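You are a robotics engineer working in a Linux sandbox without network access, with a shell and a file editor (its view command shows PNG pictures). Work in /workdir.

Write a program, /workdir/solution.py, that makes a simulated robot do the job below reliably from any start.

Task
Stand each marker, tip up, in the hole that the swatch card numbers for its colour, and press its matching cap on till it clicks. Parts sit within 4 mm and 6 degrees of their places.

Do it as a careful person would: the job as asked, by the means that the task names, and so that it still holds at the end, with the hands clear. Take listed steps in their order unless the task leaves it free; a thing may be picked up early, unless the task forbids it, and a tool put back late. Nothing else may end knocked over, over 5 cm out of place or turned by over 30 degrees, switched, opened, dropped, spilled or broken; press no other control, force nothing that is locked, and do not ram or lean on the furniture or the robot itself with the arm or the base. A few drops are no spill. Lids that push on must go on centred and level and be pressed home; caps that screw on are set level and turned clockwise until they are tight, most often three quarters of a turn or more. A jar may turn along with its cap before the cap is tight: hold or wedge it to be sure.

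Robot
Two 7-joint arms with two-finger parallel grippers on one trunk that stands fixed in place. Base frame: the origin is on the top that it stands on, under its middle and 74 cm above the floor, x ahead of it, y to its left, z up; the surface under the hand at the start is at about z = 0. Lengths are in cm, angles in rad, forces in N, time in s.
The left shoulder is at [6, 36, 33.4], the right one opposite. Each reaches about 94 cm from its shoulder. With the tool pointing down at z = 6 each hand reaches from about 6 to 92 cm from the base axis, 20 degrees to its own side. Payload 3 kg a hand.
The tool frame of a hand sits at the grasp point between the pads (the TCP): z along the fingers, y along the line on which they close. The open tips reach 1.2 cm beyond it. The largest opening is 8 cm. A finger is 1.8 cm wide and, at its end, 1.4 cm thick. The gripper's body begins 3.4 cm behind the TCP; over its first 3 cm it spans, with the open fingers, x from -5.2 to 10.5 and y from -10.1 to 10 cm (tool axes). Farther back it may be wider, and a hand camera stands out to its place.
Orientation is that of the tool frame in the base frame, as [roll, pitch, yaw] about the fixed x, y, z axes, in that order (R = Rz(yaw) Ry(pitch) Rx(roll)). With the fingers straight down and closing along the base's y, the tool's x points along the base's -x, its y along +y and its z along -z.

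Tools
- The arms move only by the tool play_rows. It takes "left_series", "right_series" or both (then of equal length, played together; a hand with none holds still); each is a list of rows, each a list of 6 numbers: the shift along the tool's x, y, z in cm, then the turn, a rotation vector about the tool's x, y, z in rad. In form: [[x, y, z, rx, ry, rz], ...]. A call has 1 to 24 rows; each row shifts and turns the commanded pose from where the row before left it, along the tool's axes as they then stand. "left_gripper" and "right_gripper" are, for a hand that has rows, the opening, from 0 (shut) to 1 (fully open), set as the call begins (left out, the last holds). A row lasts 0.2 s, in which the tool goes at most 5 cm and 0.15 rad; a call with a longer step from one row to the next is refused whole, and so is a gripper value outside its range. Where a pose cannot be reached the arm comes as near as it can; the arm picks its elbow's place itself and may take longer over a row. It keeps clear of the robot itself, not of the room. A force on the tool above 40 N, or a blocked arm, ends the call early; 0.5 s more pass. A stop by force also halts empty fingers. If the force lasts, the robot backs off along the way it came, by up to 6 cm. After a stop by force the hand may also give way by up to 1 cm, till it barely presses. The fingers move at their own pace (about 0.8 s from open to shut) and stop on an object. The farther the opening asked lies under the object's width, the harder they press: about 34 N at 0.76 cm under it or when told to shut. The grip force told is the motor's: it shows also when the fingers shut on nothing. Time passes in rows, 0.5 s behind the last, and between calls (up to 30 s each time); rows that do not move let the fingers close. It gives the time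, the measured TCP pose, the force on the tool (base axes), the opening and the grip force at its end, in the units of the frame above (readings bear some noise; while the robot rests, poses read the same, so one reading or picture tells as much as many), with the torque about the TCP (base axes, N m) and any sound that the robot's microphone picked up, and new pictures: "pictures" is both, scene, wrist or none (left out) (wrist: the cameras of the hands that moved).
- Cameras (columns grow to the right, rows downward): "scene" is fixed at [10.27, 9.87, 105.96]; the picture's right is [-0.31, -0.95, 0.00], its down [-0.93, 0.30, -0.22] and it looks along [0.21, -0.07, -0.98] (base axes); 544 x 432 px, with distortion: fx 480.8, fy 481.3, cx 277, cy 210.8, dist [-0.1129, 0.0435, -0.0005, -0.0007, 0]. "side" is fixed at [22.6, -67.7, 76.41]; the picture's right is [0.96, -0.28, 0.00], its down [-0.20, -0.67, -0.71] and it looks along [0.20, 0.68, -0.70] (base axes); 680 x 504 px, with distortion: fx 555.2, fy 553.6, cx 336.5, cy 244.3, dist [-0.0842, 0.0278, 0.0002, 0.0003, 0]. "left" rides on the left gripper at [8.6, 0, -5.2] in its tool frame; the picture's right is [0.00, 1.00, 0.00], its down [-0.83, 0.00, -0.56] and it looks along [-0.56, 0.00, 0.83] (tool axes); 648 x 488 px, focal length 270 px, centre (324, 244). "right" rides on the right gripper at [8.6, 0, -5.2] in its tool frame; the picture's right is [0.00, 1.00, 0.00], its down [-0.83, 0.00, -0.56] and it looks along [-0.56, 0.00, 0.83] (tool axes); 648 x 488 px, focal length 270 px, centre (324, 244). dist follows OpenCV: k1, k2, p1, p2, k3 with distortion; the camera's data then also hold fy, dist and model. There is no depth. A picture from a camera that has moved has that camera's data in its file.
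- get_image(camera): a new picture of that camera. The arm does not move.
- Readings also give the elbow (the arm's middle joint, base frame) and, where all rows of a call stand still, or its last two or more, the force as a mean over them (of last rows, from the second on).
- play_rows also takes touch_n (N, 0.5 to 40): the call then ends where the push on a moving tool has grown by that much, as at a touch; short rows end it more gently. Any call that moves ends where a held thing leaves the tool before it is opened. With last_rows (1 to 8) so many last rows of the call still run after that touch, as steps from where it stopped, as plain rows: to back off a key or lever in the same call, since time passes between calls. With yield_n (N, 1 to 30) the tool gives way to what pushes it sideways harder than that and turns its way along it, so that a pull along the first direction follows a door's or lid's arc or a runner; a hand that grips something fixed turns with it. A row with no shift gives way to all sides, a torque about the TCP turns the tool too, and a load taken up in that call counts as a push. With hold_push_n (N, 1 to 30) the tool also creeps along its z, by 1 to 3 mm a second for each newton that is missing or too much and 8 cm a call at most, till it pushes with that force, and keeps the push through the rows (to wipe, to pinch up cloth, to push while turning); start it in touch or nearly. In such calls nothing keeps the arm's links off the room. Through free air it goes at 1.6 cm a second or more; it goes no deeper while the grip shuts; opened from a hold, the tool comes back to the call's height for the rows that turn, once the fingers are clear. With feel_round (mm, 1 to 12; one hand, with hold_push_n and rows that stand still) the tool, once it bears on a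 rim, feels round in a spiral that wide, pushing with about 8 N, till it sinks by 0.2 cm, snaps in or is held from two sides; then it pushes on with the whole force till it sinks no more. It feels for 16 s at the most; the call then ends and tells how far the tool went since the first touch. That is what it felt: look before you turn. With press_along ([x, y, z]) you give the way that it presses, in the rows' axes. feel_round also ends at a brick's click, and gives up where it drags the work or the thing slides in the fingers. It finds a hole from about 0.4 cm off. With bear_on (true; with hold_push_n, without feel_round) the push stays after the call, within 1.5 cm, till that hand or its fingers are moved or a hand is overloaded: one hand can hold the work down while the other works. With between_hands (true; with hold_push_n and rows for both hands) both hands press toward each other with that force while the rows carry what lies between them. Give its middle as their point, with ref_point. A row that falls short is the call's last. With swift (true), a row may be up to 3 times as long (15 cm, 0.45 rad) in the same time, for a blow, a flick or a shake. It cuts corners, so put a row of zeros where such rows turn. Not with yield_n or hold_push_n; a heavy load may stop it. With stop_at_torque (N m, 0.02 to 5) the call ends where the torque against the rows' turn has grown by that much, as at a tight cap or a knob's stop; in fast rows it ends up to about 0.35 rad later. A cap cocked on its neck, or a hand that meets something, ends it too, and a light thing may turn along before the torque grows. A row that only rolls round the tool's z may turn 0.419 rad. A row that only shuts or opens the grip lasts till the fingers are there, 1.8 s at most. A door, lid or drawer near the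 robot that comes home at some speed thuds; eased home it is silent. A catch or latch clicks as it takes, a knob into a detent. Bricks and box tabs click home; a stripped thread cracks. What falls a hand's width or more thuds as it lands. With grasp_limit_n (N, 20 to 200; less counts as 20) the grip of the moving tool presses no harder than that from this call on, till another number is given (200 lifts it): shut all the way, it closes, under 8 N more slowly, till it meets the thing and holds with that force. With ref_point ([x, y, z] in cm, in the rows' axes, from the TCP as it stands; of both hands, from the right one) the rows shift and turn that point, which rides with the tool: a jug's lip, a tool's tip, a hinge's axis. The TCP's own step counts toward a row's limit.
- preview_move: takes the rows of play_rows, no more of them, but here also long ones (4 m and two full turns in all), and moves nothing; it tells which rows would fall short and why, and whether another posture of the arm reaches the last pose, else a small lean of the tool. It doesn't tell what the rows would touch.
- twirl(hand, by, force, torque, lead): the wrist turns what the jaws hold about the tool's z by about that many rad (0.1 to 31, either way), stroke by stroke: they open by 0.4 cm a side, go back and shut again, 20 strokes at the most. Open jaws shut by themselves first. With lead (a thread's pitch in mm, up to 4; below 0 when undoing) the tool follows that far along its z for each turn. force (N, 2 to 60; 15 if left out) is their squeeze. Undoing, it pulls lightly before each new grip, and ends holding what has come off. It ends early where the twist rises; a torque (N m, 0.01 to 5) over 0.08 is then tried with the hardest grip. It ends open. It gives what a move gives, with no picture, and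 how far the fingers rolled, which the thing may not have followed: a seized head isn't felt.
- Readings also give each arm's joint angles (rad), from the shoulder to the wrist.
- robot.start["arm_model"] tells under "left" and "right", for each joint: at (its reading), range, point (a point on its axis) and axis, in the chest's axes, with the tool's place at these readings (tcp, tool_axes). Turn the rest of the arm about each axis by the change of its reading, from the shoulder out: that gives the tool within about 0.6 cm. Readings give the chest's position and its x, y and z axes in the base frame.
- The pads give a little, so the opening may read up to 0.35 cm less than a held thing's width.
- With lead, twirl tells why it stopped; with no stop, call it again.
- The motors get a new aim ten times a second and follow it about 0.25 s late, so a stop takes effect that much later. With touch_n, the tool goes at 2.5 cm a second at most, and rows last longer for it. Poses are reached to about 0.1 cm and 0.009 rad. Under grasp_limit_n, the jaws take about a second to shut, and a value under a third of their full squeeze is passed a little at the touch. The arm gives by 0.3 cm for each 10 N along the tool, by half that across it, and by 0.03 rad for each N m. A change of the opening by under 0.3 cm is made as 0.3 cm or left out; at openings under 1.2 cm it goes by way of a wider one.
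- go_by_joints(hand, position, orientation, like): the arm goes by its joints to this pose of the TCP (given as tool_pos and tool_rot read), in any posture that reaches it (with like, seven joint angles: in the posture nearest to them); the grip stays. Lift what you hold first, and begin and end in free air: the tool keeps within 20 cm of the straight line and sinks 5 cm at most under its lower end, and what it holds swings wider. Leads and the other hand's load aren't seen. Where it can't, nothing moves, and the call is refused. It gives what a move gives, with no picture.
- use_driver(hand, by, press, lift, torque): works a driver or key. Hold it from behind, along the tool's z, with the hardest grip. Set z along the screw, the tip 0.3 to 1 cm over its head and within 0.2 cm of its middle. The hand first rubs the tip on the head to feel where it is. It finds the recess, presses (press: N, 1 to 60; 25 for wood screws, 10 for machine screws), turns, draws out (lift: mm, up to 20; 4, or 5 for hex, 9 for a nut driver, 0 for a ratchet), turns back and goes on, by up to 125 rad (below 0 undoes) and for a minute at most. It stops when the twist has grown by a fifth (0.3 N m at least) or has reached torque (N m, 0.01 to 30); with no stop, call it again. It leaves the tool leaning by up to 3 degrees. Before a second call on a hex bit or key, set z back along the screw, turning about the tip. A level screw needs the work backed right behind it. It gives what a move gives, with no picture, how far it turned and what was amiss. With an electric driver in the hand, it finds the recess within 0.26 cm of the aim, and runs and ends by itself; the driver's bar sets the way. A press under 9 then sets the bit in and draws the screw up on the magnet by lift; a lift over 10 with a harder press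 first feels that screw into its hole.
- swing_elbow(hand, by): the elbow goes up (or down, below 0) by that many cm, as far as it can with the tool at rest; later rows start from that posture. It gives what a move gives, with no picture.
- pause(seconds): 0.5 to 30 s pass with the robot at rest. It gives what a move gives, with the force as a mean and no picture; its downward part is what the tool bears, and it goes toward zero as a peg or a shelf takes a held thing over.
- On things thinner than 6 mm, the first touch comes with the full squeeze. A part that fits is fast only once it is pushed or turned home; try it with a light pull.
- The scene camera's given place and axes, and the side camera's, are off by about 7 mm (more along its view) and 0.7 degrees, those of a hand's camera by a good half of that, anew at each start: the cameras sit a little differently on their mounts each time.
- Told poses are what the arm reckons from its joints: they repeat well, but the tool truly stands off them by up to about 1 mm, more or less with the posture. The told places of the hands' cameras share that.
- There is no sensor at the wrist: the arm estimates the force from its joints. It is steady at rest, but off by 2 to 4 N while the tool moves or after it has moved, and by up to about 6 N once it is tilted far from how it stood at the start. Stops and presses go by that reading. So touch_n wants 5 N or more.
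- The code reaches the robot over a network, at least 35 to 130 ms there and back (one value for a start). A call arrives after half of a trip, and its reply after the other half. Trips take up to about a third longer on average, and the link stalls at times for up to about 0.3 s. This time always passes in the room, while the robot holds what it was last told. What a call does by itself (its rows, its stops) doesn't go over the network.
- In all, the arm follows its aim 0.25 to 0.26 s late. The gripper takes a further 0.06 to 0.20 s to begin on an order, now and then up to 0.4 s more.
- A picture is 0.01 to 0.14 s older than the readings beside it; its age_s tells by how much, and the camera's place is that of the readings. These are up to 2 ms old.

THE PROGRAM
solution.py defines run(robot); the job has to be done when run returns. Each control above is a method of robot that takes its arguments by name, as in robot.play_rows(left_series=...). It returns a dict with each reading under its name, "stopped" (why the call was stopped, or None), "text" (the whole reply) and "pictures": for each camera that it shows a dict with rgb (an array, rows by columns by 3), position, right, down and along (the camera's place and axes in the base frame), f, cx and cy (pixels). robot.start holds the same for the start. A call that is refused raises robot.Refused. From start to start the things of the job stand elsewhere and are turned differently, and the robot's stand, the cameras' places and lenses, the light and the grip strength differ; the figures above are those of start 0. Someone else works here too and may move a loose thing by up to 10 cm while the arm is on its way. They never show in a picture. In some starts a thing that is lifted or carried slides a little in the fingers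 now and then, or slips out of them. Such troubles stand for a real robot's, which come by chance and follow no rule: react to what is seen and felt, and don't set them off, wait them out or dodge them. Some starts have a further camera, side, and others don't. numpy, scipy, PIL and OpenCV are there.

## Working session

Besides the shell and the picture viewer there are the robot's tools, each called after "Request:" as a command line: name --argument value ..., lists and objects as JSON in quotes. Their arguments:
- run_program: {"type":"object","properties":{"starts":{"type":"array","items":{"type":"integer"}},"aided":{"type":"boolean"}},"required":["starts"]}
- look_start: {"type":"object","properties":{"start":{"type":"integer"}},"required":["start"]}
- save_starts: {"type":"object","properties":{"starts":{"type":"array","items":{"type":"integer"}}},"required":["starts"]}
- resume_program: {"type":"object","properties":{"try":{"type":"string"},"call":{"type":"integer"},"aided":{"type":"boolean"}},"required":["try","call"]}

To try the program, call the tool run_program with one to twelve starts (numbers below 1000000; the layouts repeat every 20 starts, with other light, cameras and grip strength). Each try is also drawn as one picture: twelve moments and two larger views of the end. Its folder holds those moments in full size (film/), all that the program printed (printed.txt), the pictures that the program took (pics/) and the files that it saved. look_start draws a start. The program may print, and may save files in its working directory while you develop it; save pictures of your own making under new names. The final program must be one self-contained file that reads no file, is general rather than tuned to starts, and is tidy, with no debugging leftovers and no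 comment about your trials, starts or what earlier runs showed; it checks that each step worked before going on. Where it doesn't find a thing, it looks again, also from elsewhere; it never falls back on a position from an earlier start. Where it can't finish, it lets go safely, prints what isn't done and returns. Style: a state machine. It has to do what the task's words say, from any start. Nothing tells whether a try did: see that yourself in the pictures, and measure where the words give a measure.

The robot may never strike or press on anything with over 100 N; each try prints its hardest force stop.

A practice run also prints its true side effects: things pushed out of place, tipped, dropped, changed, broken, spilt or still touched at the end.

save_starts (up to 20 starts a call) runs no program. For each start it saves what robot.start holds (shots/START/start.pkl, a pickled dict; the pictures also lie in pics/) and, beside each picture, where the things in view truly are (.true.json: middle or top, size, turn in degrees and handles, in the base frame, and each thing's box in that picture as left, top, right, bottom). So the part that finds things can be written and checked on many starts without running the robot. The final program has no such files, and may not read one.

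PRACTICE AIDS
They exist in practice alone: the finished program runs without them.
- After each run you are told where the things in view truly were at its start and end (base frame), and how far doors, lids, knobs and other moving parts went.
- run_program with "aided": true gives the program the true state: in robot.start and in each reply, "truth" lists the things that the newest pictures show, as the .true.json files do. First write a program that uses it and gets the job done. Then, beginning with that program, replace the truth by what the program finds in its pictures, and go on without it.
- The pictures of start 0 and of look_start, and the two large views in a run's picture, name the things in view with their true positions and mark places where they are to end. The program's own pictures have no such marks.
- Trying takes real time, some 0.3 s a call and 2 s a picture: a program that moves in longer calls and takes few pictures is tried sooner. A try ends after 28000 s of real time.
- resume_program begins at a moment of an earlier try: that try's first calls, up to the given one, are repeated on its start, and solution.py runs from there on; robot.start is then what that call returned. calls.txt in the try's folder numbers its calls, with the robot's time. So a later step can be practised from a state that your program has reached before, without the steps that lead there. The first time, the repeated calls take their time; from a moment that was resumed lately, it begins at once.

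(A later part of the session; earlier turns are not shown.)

```bash
cd /workdir; cat src/g_find.py src/h_job.py
```

```text
# ---------------------------------------------------------------- keeping track of the parts

WELL_SUPPORTED = 0.55


def in_sight(view, shape, axis):
    return view.shows(axis.at(np.linspace(0, shape.length, 5))).mean() > 0.9 and view.steepness(axis.end) > 0.55


def behind(view, points, part):
    """Which of these points the view sees in line with a part."""
    ends = view.project(part.axis.at(np.array([-0.3, part.shape.length + 0.3])))
    offsets, span = view.project(points) - ends[0], ends[1] - ends[0]
    shares = np.clip(offsets @ span / max(span @ span, 1), 0, 1)
    width = 1.1 * view.focal / np.linalg.norm(part.axis.at(part.shape.length) - view.eye)
    return np.linalg.norm(offsets - shares[..., None] * span, axis=-1) < width


def guesses(place, part, views):
    """Where a lying part may be, going by its colour in these views; the likeliest first."""
    found = []
    low, high = (place.level(z, 0.35).reshape(-1, 3) for z in (place.mat_z + 0.8, place.middle[2] + 0.7))
    grid = np.concatenate([low, high[place.beyond(place.block, high) < 2]])
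    for view in views:
        free = (view.steepness(grid) > 0.55) & ~on_card(place.card, view, grid)
        if part.marker and part.marker.axis is not None:
            free &= ~behind(view, grid, part.marker)
        score, axis = search_picture(view, part.shape, part.colour, grid[free])
        if score > 0.3:
            found.append((score, axis))
    axes = [axis for _, axis in sorted(found, key=lambda guess: -guess[0])[:3]]
    return axes + [Axis(axis.at(14.0), -axis.way) for axis in axes[:2] if part.shape is MARKER]


def fit_lying(part, views, axis):
    """Fit a lying part from a rough guess: (support, axis, the views that show it)."""
    shape, support, showing = part.shape, 0.0, []
    for doubt, least in ((1.2, 0.0), (0.4, 0.3)):
        showing = [view for view in views if in_sight(view, shape, axis)
                   and likeness(view, shape, part.colour, *axis)[0] >= least]
        showing = sorted(showing, key=lambda view: np.linalg.norm(view.eye - axis.end))[:4]
        if not showing:
            return 0.0, axis, []
        level = [(station, UP, axis.at(shape.length / 2)[2], 1.0) for station in (0, shape.length)]
        axis, support = fit_outline(showing, shape, part.colour, axis, level, doubt)
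    return support, axis, showing


def locate(place, part, views):
    """Bring a lying part's place up to date with these views."""
    fits = [] if part.axis is None else [fit_lying(part, views, part.axis)]
    if not fits or fits[0][0] < 0.7:
        fits += [fit_lying(part, views, guess) for guess in guesses(place, part, views)]
    fits = [fit for fit in fits if fit[0] > WELL_SUPPORTED]
    if fits:
        _, axis, showing = max(fits, key=lambda fit: fit[0] + 0.15 * min(len(fit[2]), 2))
        rays = unit(np.array([view.eye for view in showing]) - axis.end)
        stereo = (rays @ rays.T).min() < np.cos(np.radians(14))
        unmoved = part.sure and np.linalg.norm(axis.at(2.0)[:2] - part.axis.at(2.0)[:2]) < 0.7
        if stereo or not unmoved:
            part.axis, part.sure = axis, stereo
    elif part.axis is not None and any(in_sight(view, part.shape, part.axis) for view in views):
        part.sure = False


def fit_resting(part, view):
    """A closer look at a part that should lie as before: (axis, support)."""
    level = [(station, UP, part.axis.at(station)[2], 0.04) for station in (0, part.shape.length)]
    return fit_outline([view], part.shape, part.colour, part.axis, level, 0.5)


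def fit_standing(part, views, axis, foot):
    """A marker in its hole, or the cap on it: (axis, support). foot is the bottom of the hole."""
    bottom = 0.0 if part.shape is MARKER else -CAP_SEAT
    beliefs = [(bottom, way, foot @ way, tolerance) for way, tolerance in zip(np.eye(3), (0.05, 0.05, 0.5))]
    beliefs += [(bottom + MARKER.length, way, axis.at(bottom + MARKER.length) @ way, 0.4) for way in np.eye(3)[:2]]
    return fit_outline(views, part.shape, part.colour, axis, beliefs, 0.9)


def fit_held(part, view, grip):
    """Where a part is in the fingers, going by where it was: (grip, support)."""
    axis, sideways = grip.from_frame(view.tool_pos, view.tool_rot), view.tool_rot[:, 1]
    pinch, across = -grip.end @ grip.way, np.cross(axis.way, sideways)
    beliefs = [(pinch, sideways, view.tool_pos @ sideways, 0.05), (0, sideways, axis.end @ sideways, 0.05 * pinch),
               (pinch, across, axis.at(pinch) @ across, 0.06), (0, across, axis.end @ across, 0.05 * pinch),
               (0, axis.way, axis.end @ axis.way, 0.2)]
    axis, support = fit_outline([view], part.shape, part.colour, axis, beliefs, 0.5)
    return axis.in_frame(view.tool_pos, view.tool_rot), support


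# ---------------------------------------------------------------- the job

MOST_TRIES = 10             # for each part


class State(Enum):
    SURVEY = auto()         # find the holes, read the card, map the work place and the parts
    CHOOSE = auto()         # the next part, and how to take it
    SEARCH = auto()         # look for a part that isn't where it was
    APPROACH = auto()       # go over it and look once more
    PICK = auto()
    LAY_DOWN = auto()       # put it where it can be taken properly
    CARRY = auto()          # swing it upright over its place
    STAND = auto()          # a marker into its hole
    PRESS = auto()          # a cap onto its marker
    CONFIRM = auto()        # see that it stayed there
    TAMP = auto()           # push home a cap that sits loose
    RECOVER = auto()        # a move ended early
    REVIEW = auto()         # look over the finished work
    DONE = auto()


class Interrupted(Exception):
    """A move through free air could not be made or did not get there."""


class Job:
    def __init__(self, robot):
        self.arms = [Arm(robot, "left"), Arm(robot, "right")]
        self.place = self.planner = None
        self.markers, self.caps = [], []
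        self.parked = set()
        self.part = self.arm = self.grasp = self.grip = self.seat = None
        self.relay = False
        self.views = []
        self.reviews = 0

    def run(self):
        state = State.SURVEY
        while state is not State.DONE:
            try:
                state = getattr(self, state.name.lower())()
            except Interrupted:
                state = State.RECOVER
        self.finish()

    # -- moving about

    def parking(self, arm):
        beside = 40 if self.place is None else min(46, 47 + arm.side * self.place.middle[1])
        return Pose(np.array([40, arm.side * beside, 36.0]), arm.mirrored(110), 0.0)

    def park(self, arm):
        if arm not in self.parked:
            self.travel(arm, self.parking(arm), alone=False)
            arm.straighten()
            self.parked.add(arm)

    def travel(self, arm, goal, opening=None, alone=True):
        """Up, across and down to goal, with the other arm out of the way."""
        for other in self.arms:
            if alone and other is not arm:
                self.park(other)
        self.parked.discard(arm)
        goal, carrying = arm.wound(goal), self.grip is not None and arm is self.arm
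        if self.planner is None:
            corners = [pose.at_height(max(arm.pose.pos[2], goal.pos[2])) for pose in (arm.pose, goal)]
        else:
            held = self.grip.at(np.array([0, self.part.shape.length])) if carrying else None
            cloud = self.planner.obstacles(self.part if carrying else None)
            corners = self.planner.route(arm, goal, cloud, held, max(arm.width, opening or 0))
        if corners is None or not (np.linalg.norm(corners[0].pos - arm.pose.pos) < 0.1 or arm.move(corners[0])):
            raise Interrupted
        arm.next_opening = opening
        if not all(arm.fly(corner) for corner in corners[1:]):
            raise Interrupted
        if abs(arm.joints[2]) > 0.4:
            arm.straighten()
        if np.linalg.norm(goal.pos - arm.pose.pos) > 0.02:
            self.shift(arm, goal)

    @staticmethod
    def shift(arm, *poses, **options):
        if not arm.move(*poses, **options):
            raise Interrupted

    def look_from(self, arm, pose):
        self.travel(arm, pose, FULL_OPENING)
        return View(arm)

    def held_axis(self):
        return self.grip.from_frame(self.arm.pos, self.arm.rot)

    def let_go(self, axis, rise):
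        """Open the fingers a little, so that the part stays at axis, and go straight up."""
        self.arm.set_fingers(self.arm.width + 0.15 + 2 * RELEASE_GAP)
        self.part.axis, self.part.sure, self.grip = axis, False, None
        self.shift(self.arm, self.arm.pose.raised(rise), step=1.5)

    # -- states

    def survey(self):
        for arm in self.arms:
            self.shift(arm, arm.pose.at_height(38))
        holes = None
        for arm, x, y in ((0, 44, 0), (1, 42, -10), (0, 38, 12), (1, 48, 0)):
            self.views.append(self.look_from(self.arms[arm], camera_pose([x, y, 42], 180, 30)))
            holes = find_holes(self.views[-1])
            if holes is not None:
                break
        else:
            return State.DONE
        card_views = []
        for change in (0, 3, -3):
            middle = holes.mean(axis=0)
            for arm in self.arms:
                card_views.append(self.look_from(arm, camera_pose(middle + [5 + change, arm.side * 8, 31 + change], 180, -22)))
                self.views.append(self.look_from(arm, camera_pose(middle + [5 + change, arm.side * 25, 26], 180, 21)))
                for az, tilt, ahead in ((180, 38, 5), (90, 34, 8), (30, -15, 8), (0, -50, 32)):
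                    pose = viewing_pose(middle, arm.mirrored(az), tilt + change, 19, ahead)
                    self.views.append(self.look_from(arm, pose))
            measured = calibrate_cameras(self.views, holes)
            if measured is None:
                continue
            holes = measured
            balance_colours(self.views, holes)
            for view in card_views:
                view.calibrate()
            card = read_card(card_views, self.views, holes)
            if card is not None:
                self.take_stock(Workplace(self.views, holes, card), self.views + card_views)
                return State.CHOOSE
        return State.DONE

    def take_stock(self, place, views):
        self.place = place
        self.markers = [Part(MARKER, colour, hole) for colour, hole in zip(place.card.colours, place.card.holes)]
        self.caps = [Part(CAP, marker.colour, marker.hole, marker) for marker in self.markers]
        parts = self.markers + self.caps
        for part in parts:
            locate(place, part, views)
        place.map_fixtures(self.views, np.concatenate([np.zeros((0, 3))] + [p.points() for p in parts if p.axis]))
        self.planner = Planner(place, self.arms, parts)

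    def choose(self):
        """Row by row, the near one first, since the hand reaches in over the far one."""
        planner = self.planner
        left = [part for part in self.markers + self.caps if not part.home and part.tries < MOST_TRIES]
        for self.part in left:
            if not self.part.sure:
                return State.SEARCH
        left.sort(key=lambda part: abs((part.axis.end - self.place.middle) @ self.place.axes[1]))
        # Standing markers leave the hand less room, so caps that would be shut in are moved first.
        early = [part for part in left if part.marker and not part.marker.home and not planner.can_wait(part)]
        steps = [(early, partial(planner.moving_grasp), True)]
        for turn in range(4):
            due = [part for part in left if planner.turn(part) == turn and (part.marker is None or part.marker.home)]
            for least in (0.35, TIGHTEST):
                steps += [(due, partial(planner.working_grasp, least=least), False),
                          (due, partial(planner.moving_grasp, least=least), True)]
        for parts, plan, self.relay in steps:
            for self.part in parts:
                self.grasp = plan(self.part)
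                if self.grasp:
                    self.arm = self.grasp.arm
                    return State.APPROACH
        return State.REVIEW

    def search(self):
        part, place = self.part, self.place
        part.tries += 1
        sweep = [place.middle + [x, y, 0] @ np.vstack([place.axes, UP]) - BLOCK_HEIGHT * UP
                 for x, y in ((12, 0), (8, 28), (8, -28), (-12, 0), (-10, 24), (-10, -24))]
        last = None
        while not part.sure and sweep:
            fresh = part.axis is not None and (last is None or np.linalg.norm(part.axis.end - last) > 2)
            last = None if part.axis is None else part.axis.end
            spot = part.axis.at(part.shape.length / 2) if fresh else sweep.pop(0)
            views = []
            for arm, pose in islice(self.planner.viewpoints(spot, 24 if fresh else 32), 3 if fresh else 2):
                views.append(self.look_from(arm, pose))
                if len(views) > 1:
                    locate(place, part, views)
                    if part.sure:
                        break
            for other in self.markers + self.caps:
                if not other.home and other is not part:
                    locate(place, other, views)
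        if not part.sure:
            part.tries += MOST_TRIES // 2
        return State.CHOOSE

    def approach(self):
        part, arm, grasp = self.part, self.arm, self.grasp
        part.tries += 1
        part.failures.append((grasp, 3.0))
        self.travel(arm, grasp.pose.raised(HOVER), grasp.opening)
        part.failures.pop()
        axis, support = fit_resting(part, View(arm))
        pinch = (grasp.pose.pos - part.axis.end) @ part.axis.way
        moved, turned = axis.at(pinch) - part.axis.at(pinch), hue_gap(heading_of(axis.way), heading_of(part.axis.way))
        if support < WELL_SUPPORTED or np.linalg.norm(moved) > 0.6 or abs(turned) > 10:
            part.sure = False
            return State.SEARCH
        part.axis, pose = axis, grasp.pose.shifted(moved * [1, 1, 0])
        self.grasp = grasp._replace(pose=pose._replace(az=pose.az + turned))
        return State.PICK

    def pick(self):
        part, arm, grasp = self.part, self.arm, self.grasp
        self.shift(arm, grasp.pose.raised(HOVER - 2.5))
        blocked = arm.feel(grasp.pose) and arm.pos[2] > grasp.pose.pos[2] + 0.2
        if not blocked:
            arm.set_fingers(0.0)
        if blocked or not -0.45 < arm.width - grasp.width < 0.35:
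            arm.set_fingers(grasp.opening)
            self.shift(arm, arm.pose.raised(HOVER))
            part.sure = False
            part.failures.append((grasp, 0.45))
            return State.SEARCH
        self.grip = grasp.grip
        self.shift(arm, arm.pose.raised(3), step=1.0)
        return State.LAY_DOWN if self.relay else State.CARRY

    def lay_down(self):
        arm = self.arm
        spot = self.planner.lay_by(self.part, arm, self.grip, arm.width)
        pose = spot or self.grasp.pose
        self.travel(arm, pose.raised(4))
        arm.feel(pose)
        self.let_go(self.held_axis(), 5)
        return State.CHOOSE

    def check_hold(self):
        """Look at the part in the fingers and bring the grip up to date. Gives the view."""
        view = View(self.arm)
        grip, support = fit_held(self.part, view, self.grip)
        if support > 0.4:
            self.grip = grip
        return view

    def over_seat(self, end):
        return upright_pose(self.grip, end, self.seat.az)

    def carry(self):
        part, arm, planner = self.part, self.arm, self.planner
        self.seat = planner.seating(part, arm, self.grip, planner.obstacles(part, part.marker))
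        if self.seat is None:
            return State.LAY_DOWN
        self.travel(arm, self.seat.raised(9.5))
        self.views = [self.check_hold()]
        return State.STAND if part.shape is MARKER else State.PRESS

    def sight_hole(self, view):
        """The part's hole, as this view sees it and the free ones round it."""
        holes = self.place.holes
        free = [i for i in range(HOLE_COUNT) if not any(m.home and m.hole == i for m in self.markers)]
        offsets = [view.at_height(pixel, holes[0, 2]) - holes[free[i]] for i, pixel in spot_holes(view, holes[free], 0.5).items()]
        return holes[self.part.hole] + (np.median(offsets, axis=0) if offsets else 0)

    def stand(self):
        arm, hole = self.arm, self.place.holes[self.part.hole]
        for _ in range(5):
            self.shift(arm, self.over_seat(hole + 1.6 * UP), step=2.0)
            hole = self.sight_hole(self.check_hold())
            self.shift(arm, self.over_seat(hole + 0.9 * UP))
            arm.feel(self.over_seat(hole - (HOLE_DEPTH + 0.3) * UP), step=0.3)
            if self.held_axis().end[2] < hole[2] - 2.2:
                self.let_go(self.planner.seat(self.part), 6)
                return State.CONFIRM
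            self.shift(arm, arm.pose.raised(hole[2] + 1.6 - self.held_axis().end[2]), step=1.0)
        return State.LAY_DOWN

    def press(self):
        arm, marker = self.arm, self.part.marker
        foot = self.planner.seat(marker).end
        for _ in range(4):
            self.shift(arm, self.over_seat(marker.axis.at(MARKER.length) + 1.6 * UP), step=2.0)
            self.views = [self.views[0], self.check_hold()]
            axis, support = fit_standing(marker, self.views, marker.axis, foot)
            if support > 0.3:
                marker.axis = axis
            tip = marker.axis.at(MARKER.length)
            self.shift(arm, self.over_seat(tip + 0.7 * UP))
            arm.clicked = False
            seat = np.array([*foot[:2], marker.axis.end[2] + CAP_SEAT])
            if not arm.feel(self.over_seat(tip - 1.6 * UP), step=0.3):
                arm.feel(self.over_seat(seat + 0.5 * UP), step=0.3)
            if self.held_axis().end[2] < seat[2] + 1.2:
                for force in (20, 33):
                    if not arm.clicked:
                        arm.feel(self.over_seat(seat - 1.8 * UP), force, step=0.12)
                self.let_go(Axis(seat, UP), 4.5)
                return State.CONFIRM
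            self.shift(arm, arm.pose.raised(tip[2] + 6 - self.held_axis().end[2]), step=1.0)
            self.views = [self.check_hold()]
        return State.LAY_DOWN

    def confirm(self):
        part = self.part
        seat, foot = self.planner.seat(part), self.planner.seat(part.marker or part).end
        axis, support = fit_standing(part, [View(self.arm)], part.axis, foot)
        if support < 0.35 or np.linalg.norm(axis.end - seat.end) > 2:
            return State.SEARCH
        part.axis = axis
        if part.shape is CAP and not self.arm.clicked:
            return State.TAMP
        part.home = part.sure = True
        return State.CHOOSE

    def tamp(self):
        cap, arm = self.part, self.arm
        pose = Pose(cap.axis.at(CAP.length) + finger_reach(0) * UP, 180.0, 0.0)
        self.travel(arm, pose.raised(2.5), 0.0)
        arm.feel(pose.raised(-1), step=0.3)
        arm.feel(arm.pose.raised(-2), 32, step=0.12)
        self.shift(arm, arm.pose.raised(5))
        cap.home = cap.sure = True
        return State.CHOOSE

    def recover(self):
        if self.planner is None or self.part is None:
            return State.DONE
        part, arm = self.part, self.arm
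        part.tries += 1
        if self.grip is not None and arm.width < 0.5:
            part.axis, self.grip = self.held_axis(), None
            part.axis = Axis(np.array([*part.axis.end[:2], self.place.mat_z + 0.7]), direction(0.0))
            part.sure = False
        if self.grip is None:
            return State.CHOOSE
        return State.LAY_DOWN if part.tries < 2 * MOST_TRIES else State.DONE

    def review(self):
        return State.DONE

    def finish(self):
        for arm in self.arms:
            self.park(arm)
        if self.planner is None:
            print("Not done: the block and the swatch card could not be made out.")
        for part in self.markers + self.caps:
            if not part.home:
                print(f"Not done: the {part.shape.name} of hue {part.colour.hue:.0f} degrees is not in its place.")


def run(robot):
    Job(robot).run()
```

```bash
cd /workdir; cat dev/trace.py dev/rec.py dev/show.py dev/lib.py dev/build.sh; sed -n 45,70p src/f_plan.py; ls runs | tail; ls runs/009_start20 | head
```

```text
# ---- practice only: trace
_T=open('trace.txt','w',buffering=1); _N='teal blue green yellow orange red pink violet'.split(); _H=(183,228,108,52,22,1,339,276); _R=[None]
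np.set_printoptions(precision=2,suppress=True,linewidth=250)
def _k(p): return min(range(8),key=lambda i:abs(hue_gap(p.colour.hue,_H[i])))
def _nm(p): return '-' if p is None else p.shape.name[0]+_N[_k(p)]
def _log(*a): print('%4d %5.0f'%(len(_R[0].log)-1,_R[0].log[-1][2].get('t',0) or 0),*a,file=_T)
def _err(p,ax):
    T=[t for t in (_R[0].truth or []) if t['name']==('broad marker' if p.shape is MARKER else 'marker cap')]
    if not T or ax is None: return ''
    c=ax.at(p.shape.length/2); t=min(T,key=lambda t:np.linalg.norm(c-t['centre']))
    return 'err %s tilt %.0f/%s'%(c-t['centre'],np.degrees(np.arccos(abs(ax.way[2]))),t.get('tilt'))
def _F(p): return '(%.1f,%.1f,%.1f az%.0f t%.0f)'%(*p.pos,p.az,p.tilt)
def _wrap_state(name):
    f=getattr(Job,name)
    def g(s):
        _R[0]=s.arms[0].robot; _R[0].job=s; c=_time.process_time()
        try: r=f(s)
        except Interrupted:
            _log(name.upper(),_nm(s.part),'INTERRUPTED',[(a.stopped,_F(a.pose),a.width) for a in s.arms],_tb.format_exc().split('\n')[-6].strip()); raise
        x=''
        if name=='choose' and r is State.APPROACH: x='%s %s open %.1f st %.1f %s'%(s.arm.name,_F(s.grasp.pose),s.grasp.opening,-s.grasp.grip.end@s.grasp.grip.way,'RELAY' if s.relay else '')
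        if name in('pick','stand','press','carry','lay_down'): x='w %.2f click %s'%(s.arm.width,s.arm.clicked)
        if name=='search': x='sure %s %s'%(s.part.sure,_err(s.part,s.part.axis))
        if name=='survey' and s.planner: x='unsure %s worst %s'%([_nm(p) for p in s.markers+s.caps if not p.sure],s.place.middle)
        _log(name.upper(),_nm(s.part),'->',r.name,x,'cpu %.0f'%(_time.process_time()-c)); return r
    setattr(Job,name,g)
for _s in State:
    if _s is not State.DONE: _wrap_state(_s.name.lower())
def _wrap_fit(name):
    f=globals()[name]
    def g(part,view,*a,**k):
        r=f(part,view,*a,**k); ax=r[0]
        if name=='fit_held':
            d=ax.end-a[0].end; ax=ax.from_frame(view.tool_pos,view.tool_rot); x='dend %s dang %.1f'%(d,np.degrees(np.linalg.norm(r[0].way-a[0].way)))
        elif name=='fit_resting': x='moved %s'%(ax.at(3.)-part.axis.at(3.))
        else: x='end %s top %s'%(ax.end,ax.at(part.shape.length))
        _log('   ',name,_nm(part),'sup %.2f'%r[1],x,_err(part,ax)); return r
    globals()[name]=g
for _n in('fit_resting','fit_held','fit_standing'): _wrap_fit(_n)
_feel=Arm.feel
def _f2(s,pose,force=6.0,step=0.5):
    r=_feel(s,pose,force,step); _log('    feel',force,'touch' if r else 'free','left',s.pos-pose.pos,'F',s.force,'click' if s.clicked else '',s.stopped if s.stopped and 'touch' not in str(s.stopped) else ''); return r
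Arm.feel=_f2

# ---- practice only: records every call
import pickle as _pickle, time as _time, traceback as _tb
class _Recorder:
    def __init__(s, robot):
        s._r=robot; s.Refused=robot.Refused; s.start=robot.start; s.log=[('start',{},s._slim(robot.start))]; s.truth=robot.start.get('truth')
    def _slim(s,rep):
        d=dict(rep); d['pictures']={c:{k:v for k,v in p.items() if k!='rgb'} for c,p in rep.get('pictures',{}).items()}
        return d
    def __getattr__(s,name):
        f=getattr(s._r,name)
        def call(**kw):
            try: rep=f(**kw)
            except s.Refused as e:
                s.log.append((name,kw,{'refused':str(e)})); print('REFUSED',name,e); raise
            s.log.append((name,kw,s._slim(rep)))
            if rep.get('truth') is not None: s.truth=rep['truth']
            return rep
        return call
_run=run
def run(robot):
    r=_Recorder(robot); t=_time.time(); c=_time.process_time()
    try: _run(r)
    except Exception: print(_tb.format_exc())
    finally:
        _pickle.dump(r.log,open('log.pkl','wb')); print('calls',len(r.log),'wall',round(_time.time()-t),'cpu',round(_time.process_time()-c))
# usage: show.py run cols scale call...   (call numbers as in trace.txt)
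import sys,pickle,glob,os
sys.path.insert(0,'/workdir/dev'); from mont import mont
import cv2
d='runs/'+sys.argv[1]; log=pickle.load(open(d+'/log.pkl','rb')); ids=[i for i,l in enumerate(log) if l[0]=='get_image']
fs=sorted((f for f in glob.glob(d+'/pics/*.png') if not os.path.basename(f).startswith('000_')),key=lambda f:int(os.path.basename(f).split('_')[0]))
ims=[]
for c in sys.argv[4:]:
    im=cv2.imread(fs[ids.index(int(c))]); cv2.putText(im,c,(5,22),0,0.8,(0,255,255),2); ims.append(im)
mont(ims,'dev/m1.png',int(sys.argv[2]),float(sys.argv[3]))
import glob,pickle,sys,os,time
import numpy as np, cv2
np.set_printoptions(precision=2,suppress=True,linewidth=200)
for _f in sorted(glob.glob('/workdir/src/[a-z]_*.py')): exec(compile(open(_f).read(),_f,'exec'))
sys.path.insert(0,'/workdir/dev'); from mont import mont
NAMES='teal blue green yellow orange red pink violet'.split()
class Rec:
    """views of a recorded run"""
    def __init__(s,d):
        s.d=d; s.log=pickle.load(open(d+'/log.pkl','rb')); s.start=s.log[0][2]
        s.arms={n:Arm(s,n) for n in('left','right')}
    def file(s,i):
        fs=sorted((f for f in glob.glob(s.d+'/pics/*.png') if not os.path.basename(f).startswith('000_')),key=lambda f:int(os.path.basename(f).split('_')[0]))
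        return fs[s.ids().index(i)]
    def get_image(s,camera):
        p=dict(s.log[s.i][2]['pictures'][camera]); p['rgb']=cv2.imread(s.file(s.i))[...,::-1].copy()
        return {'pictures':{camera:p}}
    def view(s,i):
        a=s.arms[s.log[i][1]['camera']]; j=i
        while a.name+'_tool_pos' not in s.log[j][2]: j-=1
        a.read(s.log[j][2]); s.i=i; v=View(a); v.i=i; v.truth=s.log[i][2].get('truth'); return v
    def ids(s): return [i for i,l in enumerate(s.log) if l[0]=='get_image']
    def views(s): return [s.view(i) for i in s.ids()]
def bgr(a): return np.clip(a[...,::-1],0,255).astype(np.uint8).copy()
S8=[1,3,5,7,8,10,12,13,14,16,17,19]
#!/bin/bash
cd /workdir; cat src/[a-z]_*.py > solution.py
if [ "$1" = dev ]; then cat dev/rec.py dev/trace.py >> solution.py; fi
python3 -c "import ast;ast.parse(open('solution.py').read())" && wc -l solution.py
        radii = np.interp(stations, *self.shape.profile.T)
        return (axis.at(stations)[:, None] + radii[:, None, None] * ring).reshape(-1, 3)


def box_gap(local, boxes):
    """The least distance from points in the tool frame to boxes that stand for both of its halves."""
    x, y, z = local[:, 0], np.abs(local[:, 1]), local[:, 2]
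    least = PLENTY ** 2
    for low, high in boxes:
        near = np.nonzero((z > low[2] - PLENTY) & (z < high[2] + PLENTY) & (y < high[1] + PLENTY))[0]
        squares = sum(np.maximum(np.maximum(a - v[near], v[near] - b), 0) ** 2 for v, a, b in zip((x, y, z), low, high))
        least = squares.min(initial=least)
    return float(np.sqrt(least))


@cache
def hand_model(opening):
    """The fingers as boxes, with the space between their tips, and all corners of the hand."""
    (low, high), *roots = finger_boxes(opening)
    fingers = [((low[0], 0, low[2]), high), *roots]
    half = np.concatenate([box_corners(*box) for box in fingers + HAND_BOXES])
    return fingers, np.concatenate([half, half * [1, -1, 1]])


def line_gap(points, start, end):
    span = end - start
008_start17
008_start19
008_start3
008_start5
008_start7
008_start8
009_start20
009_start22
009_start23
009_start24
calls.txt
film
film.png
log.pkl
pics
printed.txt
solution.py
trace.txt
```

```bash
cd /workdir; wc -l runs/009_start2*/trace.txt; head -c 9000 runs/009_start20/trace.txt
```

```text
   391 runs/009_start20/trace.txt
   393 runs/009_start22/trace.txt
   258 runs/009_start23/trace.txt
   277 runs/009_start24/trace.txt
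  1319 total
  50     0 SURVEY - -> CHOOSE unsure ['mred', 'mblue'] worst [32.19 -0.51  5.29] cpu 32
  50     0 CHOOSE mred -> SEARCH  cpu 0
  59     0 SEARCH mred -> CHOOSE sure True err [-0.09 -0.01  0.05] tilt 90/90 cpu 2
  59     0 CHOOSE mblue -> SEARCH  cpu 0
  71     0 SEARCH mblue -> CHOOSE sure True err [-0.05 -0.01  0.03] tilt 90/90 cpu 3
  71     0 CHOOSE mred -> APPROACH left (35.3,15.0,3.6 az180 t40) open 2.8 st 10.9  cpu 5
  80     0     fit_resting mred sup 0.94 moved [ 0.04 -0.   -0.01] err [-0.05 -0.02  0.04] tilt 90/90
  80     0 APPROACH mred -> PICK  cpu 0
  82   164     feel 6.0 free left [ 0.01  0.06 -0.08] F [-0.6 -1.9  2. ]  
  84   166 PICK mred -> CARRY w 1.21 click False cpu 0
  88     0     fit_held mred sup 0.93 dend [-0.07 -0.17  0.02] dang 0.9 err [-0.02 -0.02 -0.06] tilt 1/1
  88     0 CARRY mred -> STAND w 1.21 click False cpu 0
  90     0     fit_held mred sup 0.89 dend [-0.08 -0.04  0.18] dang 1.0 err [ 0.01  0.01 -0.19] tilt 1/1
  92   182     feel 6.0 touch left [-0.07 -0.06  0.83] F [2.3 0.3 2. ]  stopped in row 16 (left hand): the force on the tool changed by as much as was asked; the commanded pose now lies on the row's line, as far along as the tool got
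  94   185 STAND mred -> CONFIRM w 2.22 click False cpu 0
  95     0     fit_standing mred sup 0.68 end [29.68  1.91  1.62] top [29.63  1.87 15.92] err [-0.14 -0.01 -0.13] tilt 0/0
  95     0 CONFIRM mred -> CHOOSE  cpu 0
  95     0 CHOOSE morange -> APPROACH right (35.3,-20.5,3.5 az180 t33) open 2.8 st 10.9  cpu 0
 103     0     fit_resting morange sup 0.96 moved [ 0.03 -0.04 -0.01] err [-0.1  -0.03 -0.01] tilt 90/90
 103     0 APPROACH morange -> PICK  cpu 0
 105   203     feel 6.0 free left [-0.01  0.04 -0.04] F [ 2.7 -0.5  1.2]  
 107   206 PICK morange -> CARRY w 1.21 click False cpu 0
 112     0     fit_held morange sup 0.87 dend [-0.   -0.04  0.07] dang 0.4 err [-0.03  0.03 -0.13] tilt 0/0
 112     0 CARRY morange -> STAND w 1.21 click False cpu 0
 114     0     fit_held morange sup 0.92 dend [-0.02  0.01  0.02] dang 0.1 err [-0.04  0.02 -0.12] tilt 0/0
 116   224     feel 6.0 touch left [0.02 0.05 0.28] F [ 2.6 -0.2 -0.1]  stopped in row 17 (right hand): the force on the tool changed by as much as was asked; the commanded pose now lies on the row's line, as far along as the tool got
 118   227 STAND morange -> CONFIRM w 2.22 click False cpu 0
 119     0     fit_standing morange sup 0.98 end [29.68  6.67  1.59] top [29.63  6.64 15.89] err [-0.14  0.05 -0.16] tilt 0/0
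 119     0 CONFIRM morange -> CHOOSE  cpu 0
 119     0 CHOOSE mviolet -> APPROACH left (32.6,24.0,3.3 az180 t39) open 2.8 st 8.3  cpu 0
 127     0     fit_resting mviolet sup 0.80 moved [0.05 0.01 0.  ] err [-0.07 -0.03  0.03] tilt 89/90
 127     0 APPROACH mviolet -> PICK  cpu 0
 129   246     feel 6.0 free left [-0.02 -0.05 -0.04] F [ 0.1 -1.9  2. ]  
 131   249 PICK mviolet -> CARRY w 1.25 click False cpu 0
 136     0     fit_held mviolet sup 0.07 dend [ 0.03  0.16 -0.03] dang 1.3 err [ 0.01  0.   -0.07] tilt 1/0
 136     0 CARRY mviolet -> STAND w 1.25 click False cpu 0
 138     0     fit_held mviolet sup 0.07 dend [ 0.04  0.13 -0.04] dang 1.1 err [ 0.06 -0.04 -0.12] tilt 1/0
 140   266     feel 6.0 touch left [ 0.07 -0.07  0.25] F [ 1.4 -0.6  1. ]  stopped in row 17 (left hand): the force on the tool changed by as much as was asked; the commanded pose now lies on the row's line, as far along as the tool got
 142   269 STAND mviolet -> CONFIRM w 2.24 click False cpu 0
 143     0     fit_standing mviolet sup 0.20 end [29.69 -7.73  1.66] top [29.5  -7.66 15.96] err [-0.2   0.01 -0.09] tilt 1/0
 143     0 CONFIRM mviolet -> SEARCH  cpu 0
 190   355 SEARCH mviolet INTERRUPTED [(None, '(40.0,46.0,36.0 az110 t0)', 7.99), (None, '(18.4,15.4,32.8 az215 t8)', 7.99)] self.travel(arm, pose, FULL_OPENING)
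 190   355 RECOVER mviolet -> CHOOSE  cpu 0
 190   355 CHOOSE mviolet -> SEARCH  cpu 0
 235   436 SEARCH mviolet INTERRUPTED [(None, '(40.0,46.0,36.0 az110 t0)', 7.99), (None, '(18.4,15.5,32.7 az215 t8)', 7.99)] self.travel(arm, pose, FULL_OPENING)
 235   436 RECOVER mviolet -> CHOOSE  cpu 0
 235   436 CHOOSE mviolet -> SEARCH  cpu 0
 281   517 SEARCH mviolet INTERRUPTED [(None, '(40.0,46.0,36.0 az110 t0)', 7.99), (None, '(18.4,15.1,32.7 az215 t8)', 7.99)] self.travel(arm, pose, FULL_OPENING)
 281   517 RECOVER mviolet -> CHOOSE  cpu 0
 281   517 CHOOSE mviolet -> SEARCH  cpu 0
 326   597 SEARCH mviolet INTERRUPTED [(None, '(40.0,46.0,36.0 az110 t0)', 7.99), (None, '(18.3,15.3,32.7 az215 t8)', 7.99)] self.travel(arm, pose, FULL_OPENING)
 326   597 RECOVER mviolet -> CHOOSE  cpu 0
 326   597 CHOOSE mviolet -> SEARCH  cpu 0
 370   677 SEARCH mviolet INTERRUPTED [(None, '(40.0,46.0,36.0 az110 t0)', 7.99), (None, '(18.4,15.5,32.7 az215 t8)', 7.99)] self.travel(arm, pose, FULL_OPENING)
 370   677 RECOVER mviolet -> CHOOSE  cpu 0
 370   677 CHOOSE cyellow -> SEARCH  cpu 0
 376     0 SEARCH cyellow -> CHOOSE sure True err [-0.   -0.05  0.04] tilt 86/90 cpu 4
 376     0 CHOOSE mpink -> APPROACH right (32.7,-29.5,3.2 az180 t40) open 2.8 st 8.3  cpu 0
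 379     0     fit_resting mpink sup 0.82 moved [ 0.02 -0.02 -0.  ] err [ 0.01 -0.02 -0.06] tilt 90/90
 379     0 APPROACH mpink -> PICK  cpu 0
 381   697     feel 6.0 free left [-0.01 -0.03  0.05] F [ 2.7 -0.3  0. ]  
 383   700 PICK mpink -> CARRY w 1.25 click False cpu 0
 389     0     fit_held mpink sup 0.14 dend [-0.04  0.06  0.04] dang 0.5 err [-0.05  0.   -0.11] tilt 1/1
 389     0 CARRY mpink -> STAND w 1.25 click False cpu 0
 391     0     fit_held mpink sup 0.14 dend [-0.01  0.13  0.02] dang 0.9 err [-0.03 -0.02 -0.05] tilt 1/1
 393   719     feel 6.0 touch left [ 0.   -0.02  0.93] F [ 2.4 -0.7 -0.1]  stopped in row 16 (right hand): the force on the tool changed by as much as was asked; the commanded pose now lies on the row's line, as far along as the tool got
 395   722 STAND mpink -> CONFIRM w 2.24 click False cpu 0
 396     0     fit_standing mpink sup 0.11 end [29.69 -2.92  1.78] top [29.66 -2.85 16.08] err [-0.03  0.02  0.03] tilt 0/1
 396     0 CONFIRM mpink -> SEARCH  cpu 0
 443   811 SEARCH mpink INTERRUPTED [(None, '(40.0,46.0,36.0 az110 t0)', 7.99), (None, '(18.4,15.5,32.8 az215 t8)', 7.99)] self.travel(arm, pose, FULL_OPENING)
 443   811 RECOVER mpink -> CHOOSE  cpu 0
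 443   811 CHOOSE mpink -> SEARCH  cpu 0
 486   890 SEARCH mpink INTERRUPTED [(None, '(40.0,46.0,36.0 az110 t0)', 7.99), (None, '(18.4,15.5,32.7 az215 t8)', 7.99)] self.travel(arm, pose, FULL_OPENING)
 486   890 RECOVER mpink -> CHOOSE  cpu 0
 486   890 CHOOSE mpink -> SEARCH  cpu 0
 528   968 SEARCH mpink INTERRUPTED [(None, '(40.0,46.0,36.0 az110 t0)', 7.99), (None, '(18.4,15.4,32.7 az215 t8)', 7.99)] self.travel(arm, pose, FULL_OPENING)
 528   968 RECOVER mpink -> CHOOSE  cpu 0
 528   968 CHOOSE mpink -> SEARCH  cpu 0
 571  1048 SEARCH mpink INTERRUPTED [(None, '(40.0,46.0,36.0 az110 t0)', 7.99), (None, '(18.4,15.5,32.7 az215 t8)', 7.99)] self.travel(arm, pose, FULL_OPENING)
 571  1048 RECOVER mpink -> CHOOSE  cpu 0
 571  1048 CHOOSE mpink -> SEARCH  cpu 0
 614  1126 SEARCH mpink INTERRUPTED [(None, '(40.0,46.0,36.0 az110 t0)', 7.99), (None, '(18.4,15.5,32.8 az215 t8)', 7.99)] self.travel(arm, pose, FULL_OPENING)
 614  1126 RECOVER mpink -> CHOOSE  cpu 0
 614  1126 CHOOSE cteal -> SEARCH  cpu 0
 620     0 SEARCH cteal -> CHOOSE sure True err [-0.   -0.07 -0.06] tilt 87/90 cpu 3
 620     0 CHOOSE corange -> APPROACH left (42.2,22.3,3.1 az89 t41) open 2.9 st 2.8  cpu 1
 629     0     fit_resting corange sup 0.89 moved [ 0.01 -0.01 -0.  ] err [-0.   -0.06  0.44] tilt 74/90
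 629     0 APPROACH corange -> PICK  cpu 0
 631  1158     feel 6.0 free left [ 0.01  0.02 -0.02] F [-0.1  0.7  1.6]  
 633  1161 PICK corange -> CARRY w 1.28 click False cpu 0
 638     0     fit_held corange sup 0.58 dend [ 0.    0.05 -0.04] dang 1.8 err [ 0.37 -0.02 -0.08] tilt 2/17
 638     0 CARRY corange -> PRESS w 1.28 click False cpu 0
 640     0     fit_held corange sup 0.68 dend [ 0.    0.03 -0.01] dang 0.9 err [ 0.44 -0.   -0.1 ] tilt 3/18
 640     0     fit_standing morange sup 0.88 end [29.68  6.7   1.6 ] top [29.74  6.68 15.9 ] err [-0.09  0.09 -0.15] tilt 0/0
 642  1175     feel 6.0 free left [ 0.02 -0.03 -0.01] F [ 0.9 -2.5  0. ]  
 643  1176     feel 6.0 free left [-0.05  0.01  0.02] F [ 1.3 -3.3  1. ]  
 644  1181     feel 20 free left [-0.05 -0.1   0.11] F [-0.6 -1.5 10.4]  
 645  1182     feel 33 free left [-0.05 -0.09  0.1 ] F [-0.7 -1.4 10.2]  
 647  1185 PRESS corange -> CONFIRM w 2.29 click False cpu 0
 648     0     fit_standing corange sup 0.16 end [29.74  6.32 12.66] top [29.76  6.17 17.26] err [12.25  0.34 14.26] tilt 2/90
 648     0 CONFIRM corange -> SEARCH  cpu 0
 665     0 SEARCH corange -> CHOOSE sure True err [ 0.13  0.01 -0.13] tilt 77/90 cpu 5
 665     0 CHOOSE cviolet -> SEARCH  cpu 0
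 677     0 SEARCH cviolet -> CHOOSE sure True err [-0.05  0.01  0.09] tilt 88/90 cpu 3
 677     0 CHOOSE cgreen -> SEARCH  cpu 0
 682     0 SEARCH cgreen -> CHOOSE sure True err [ 0.
```

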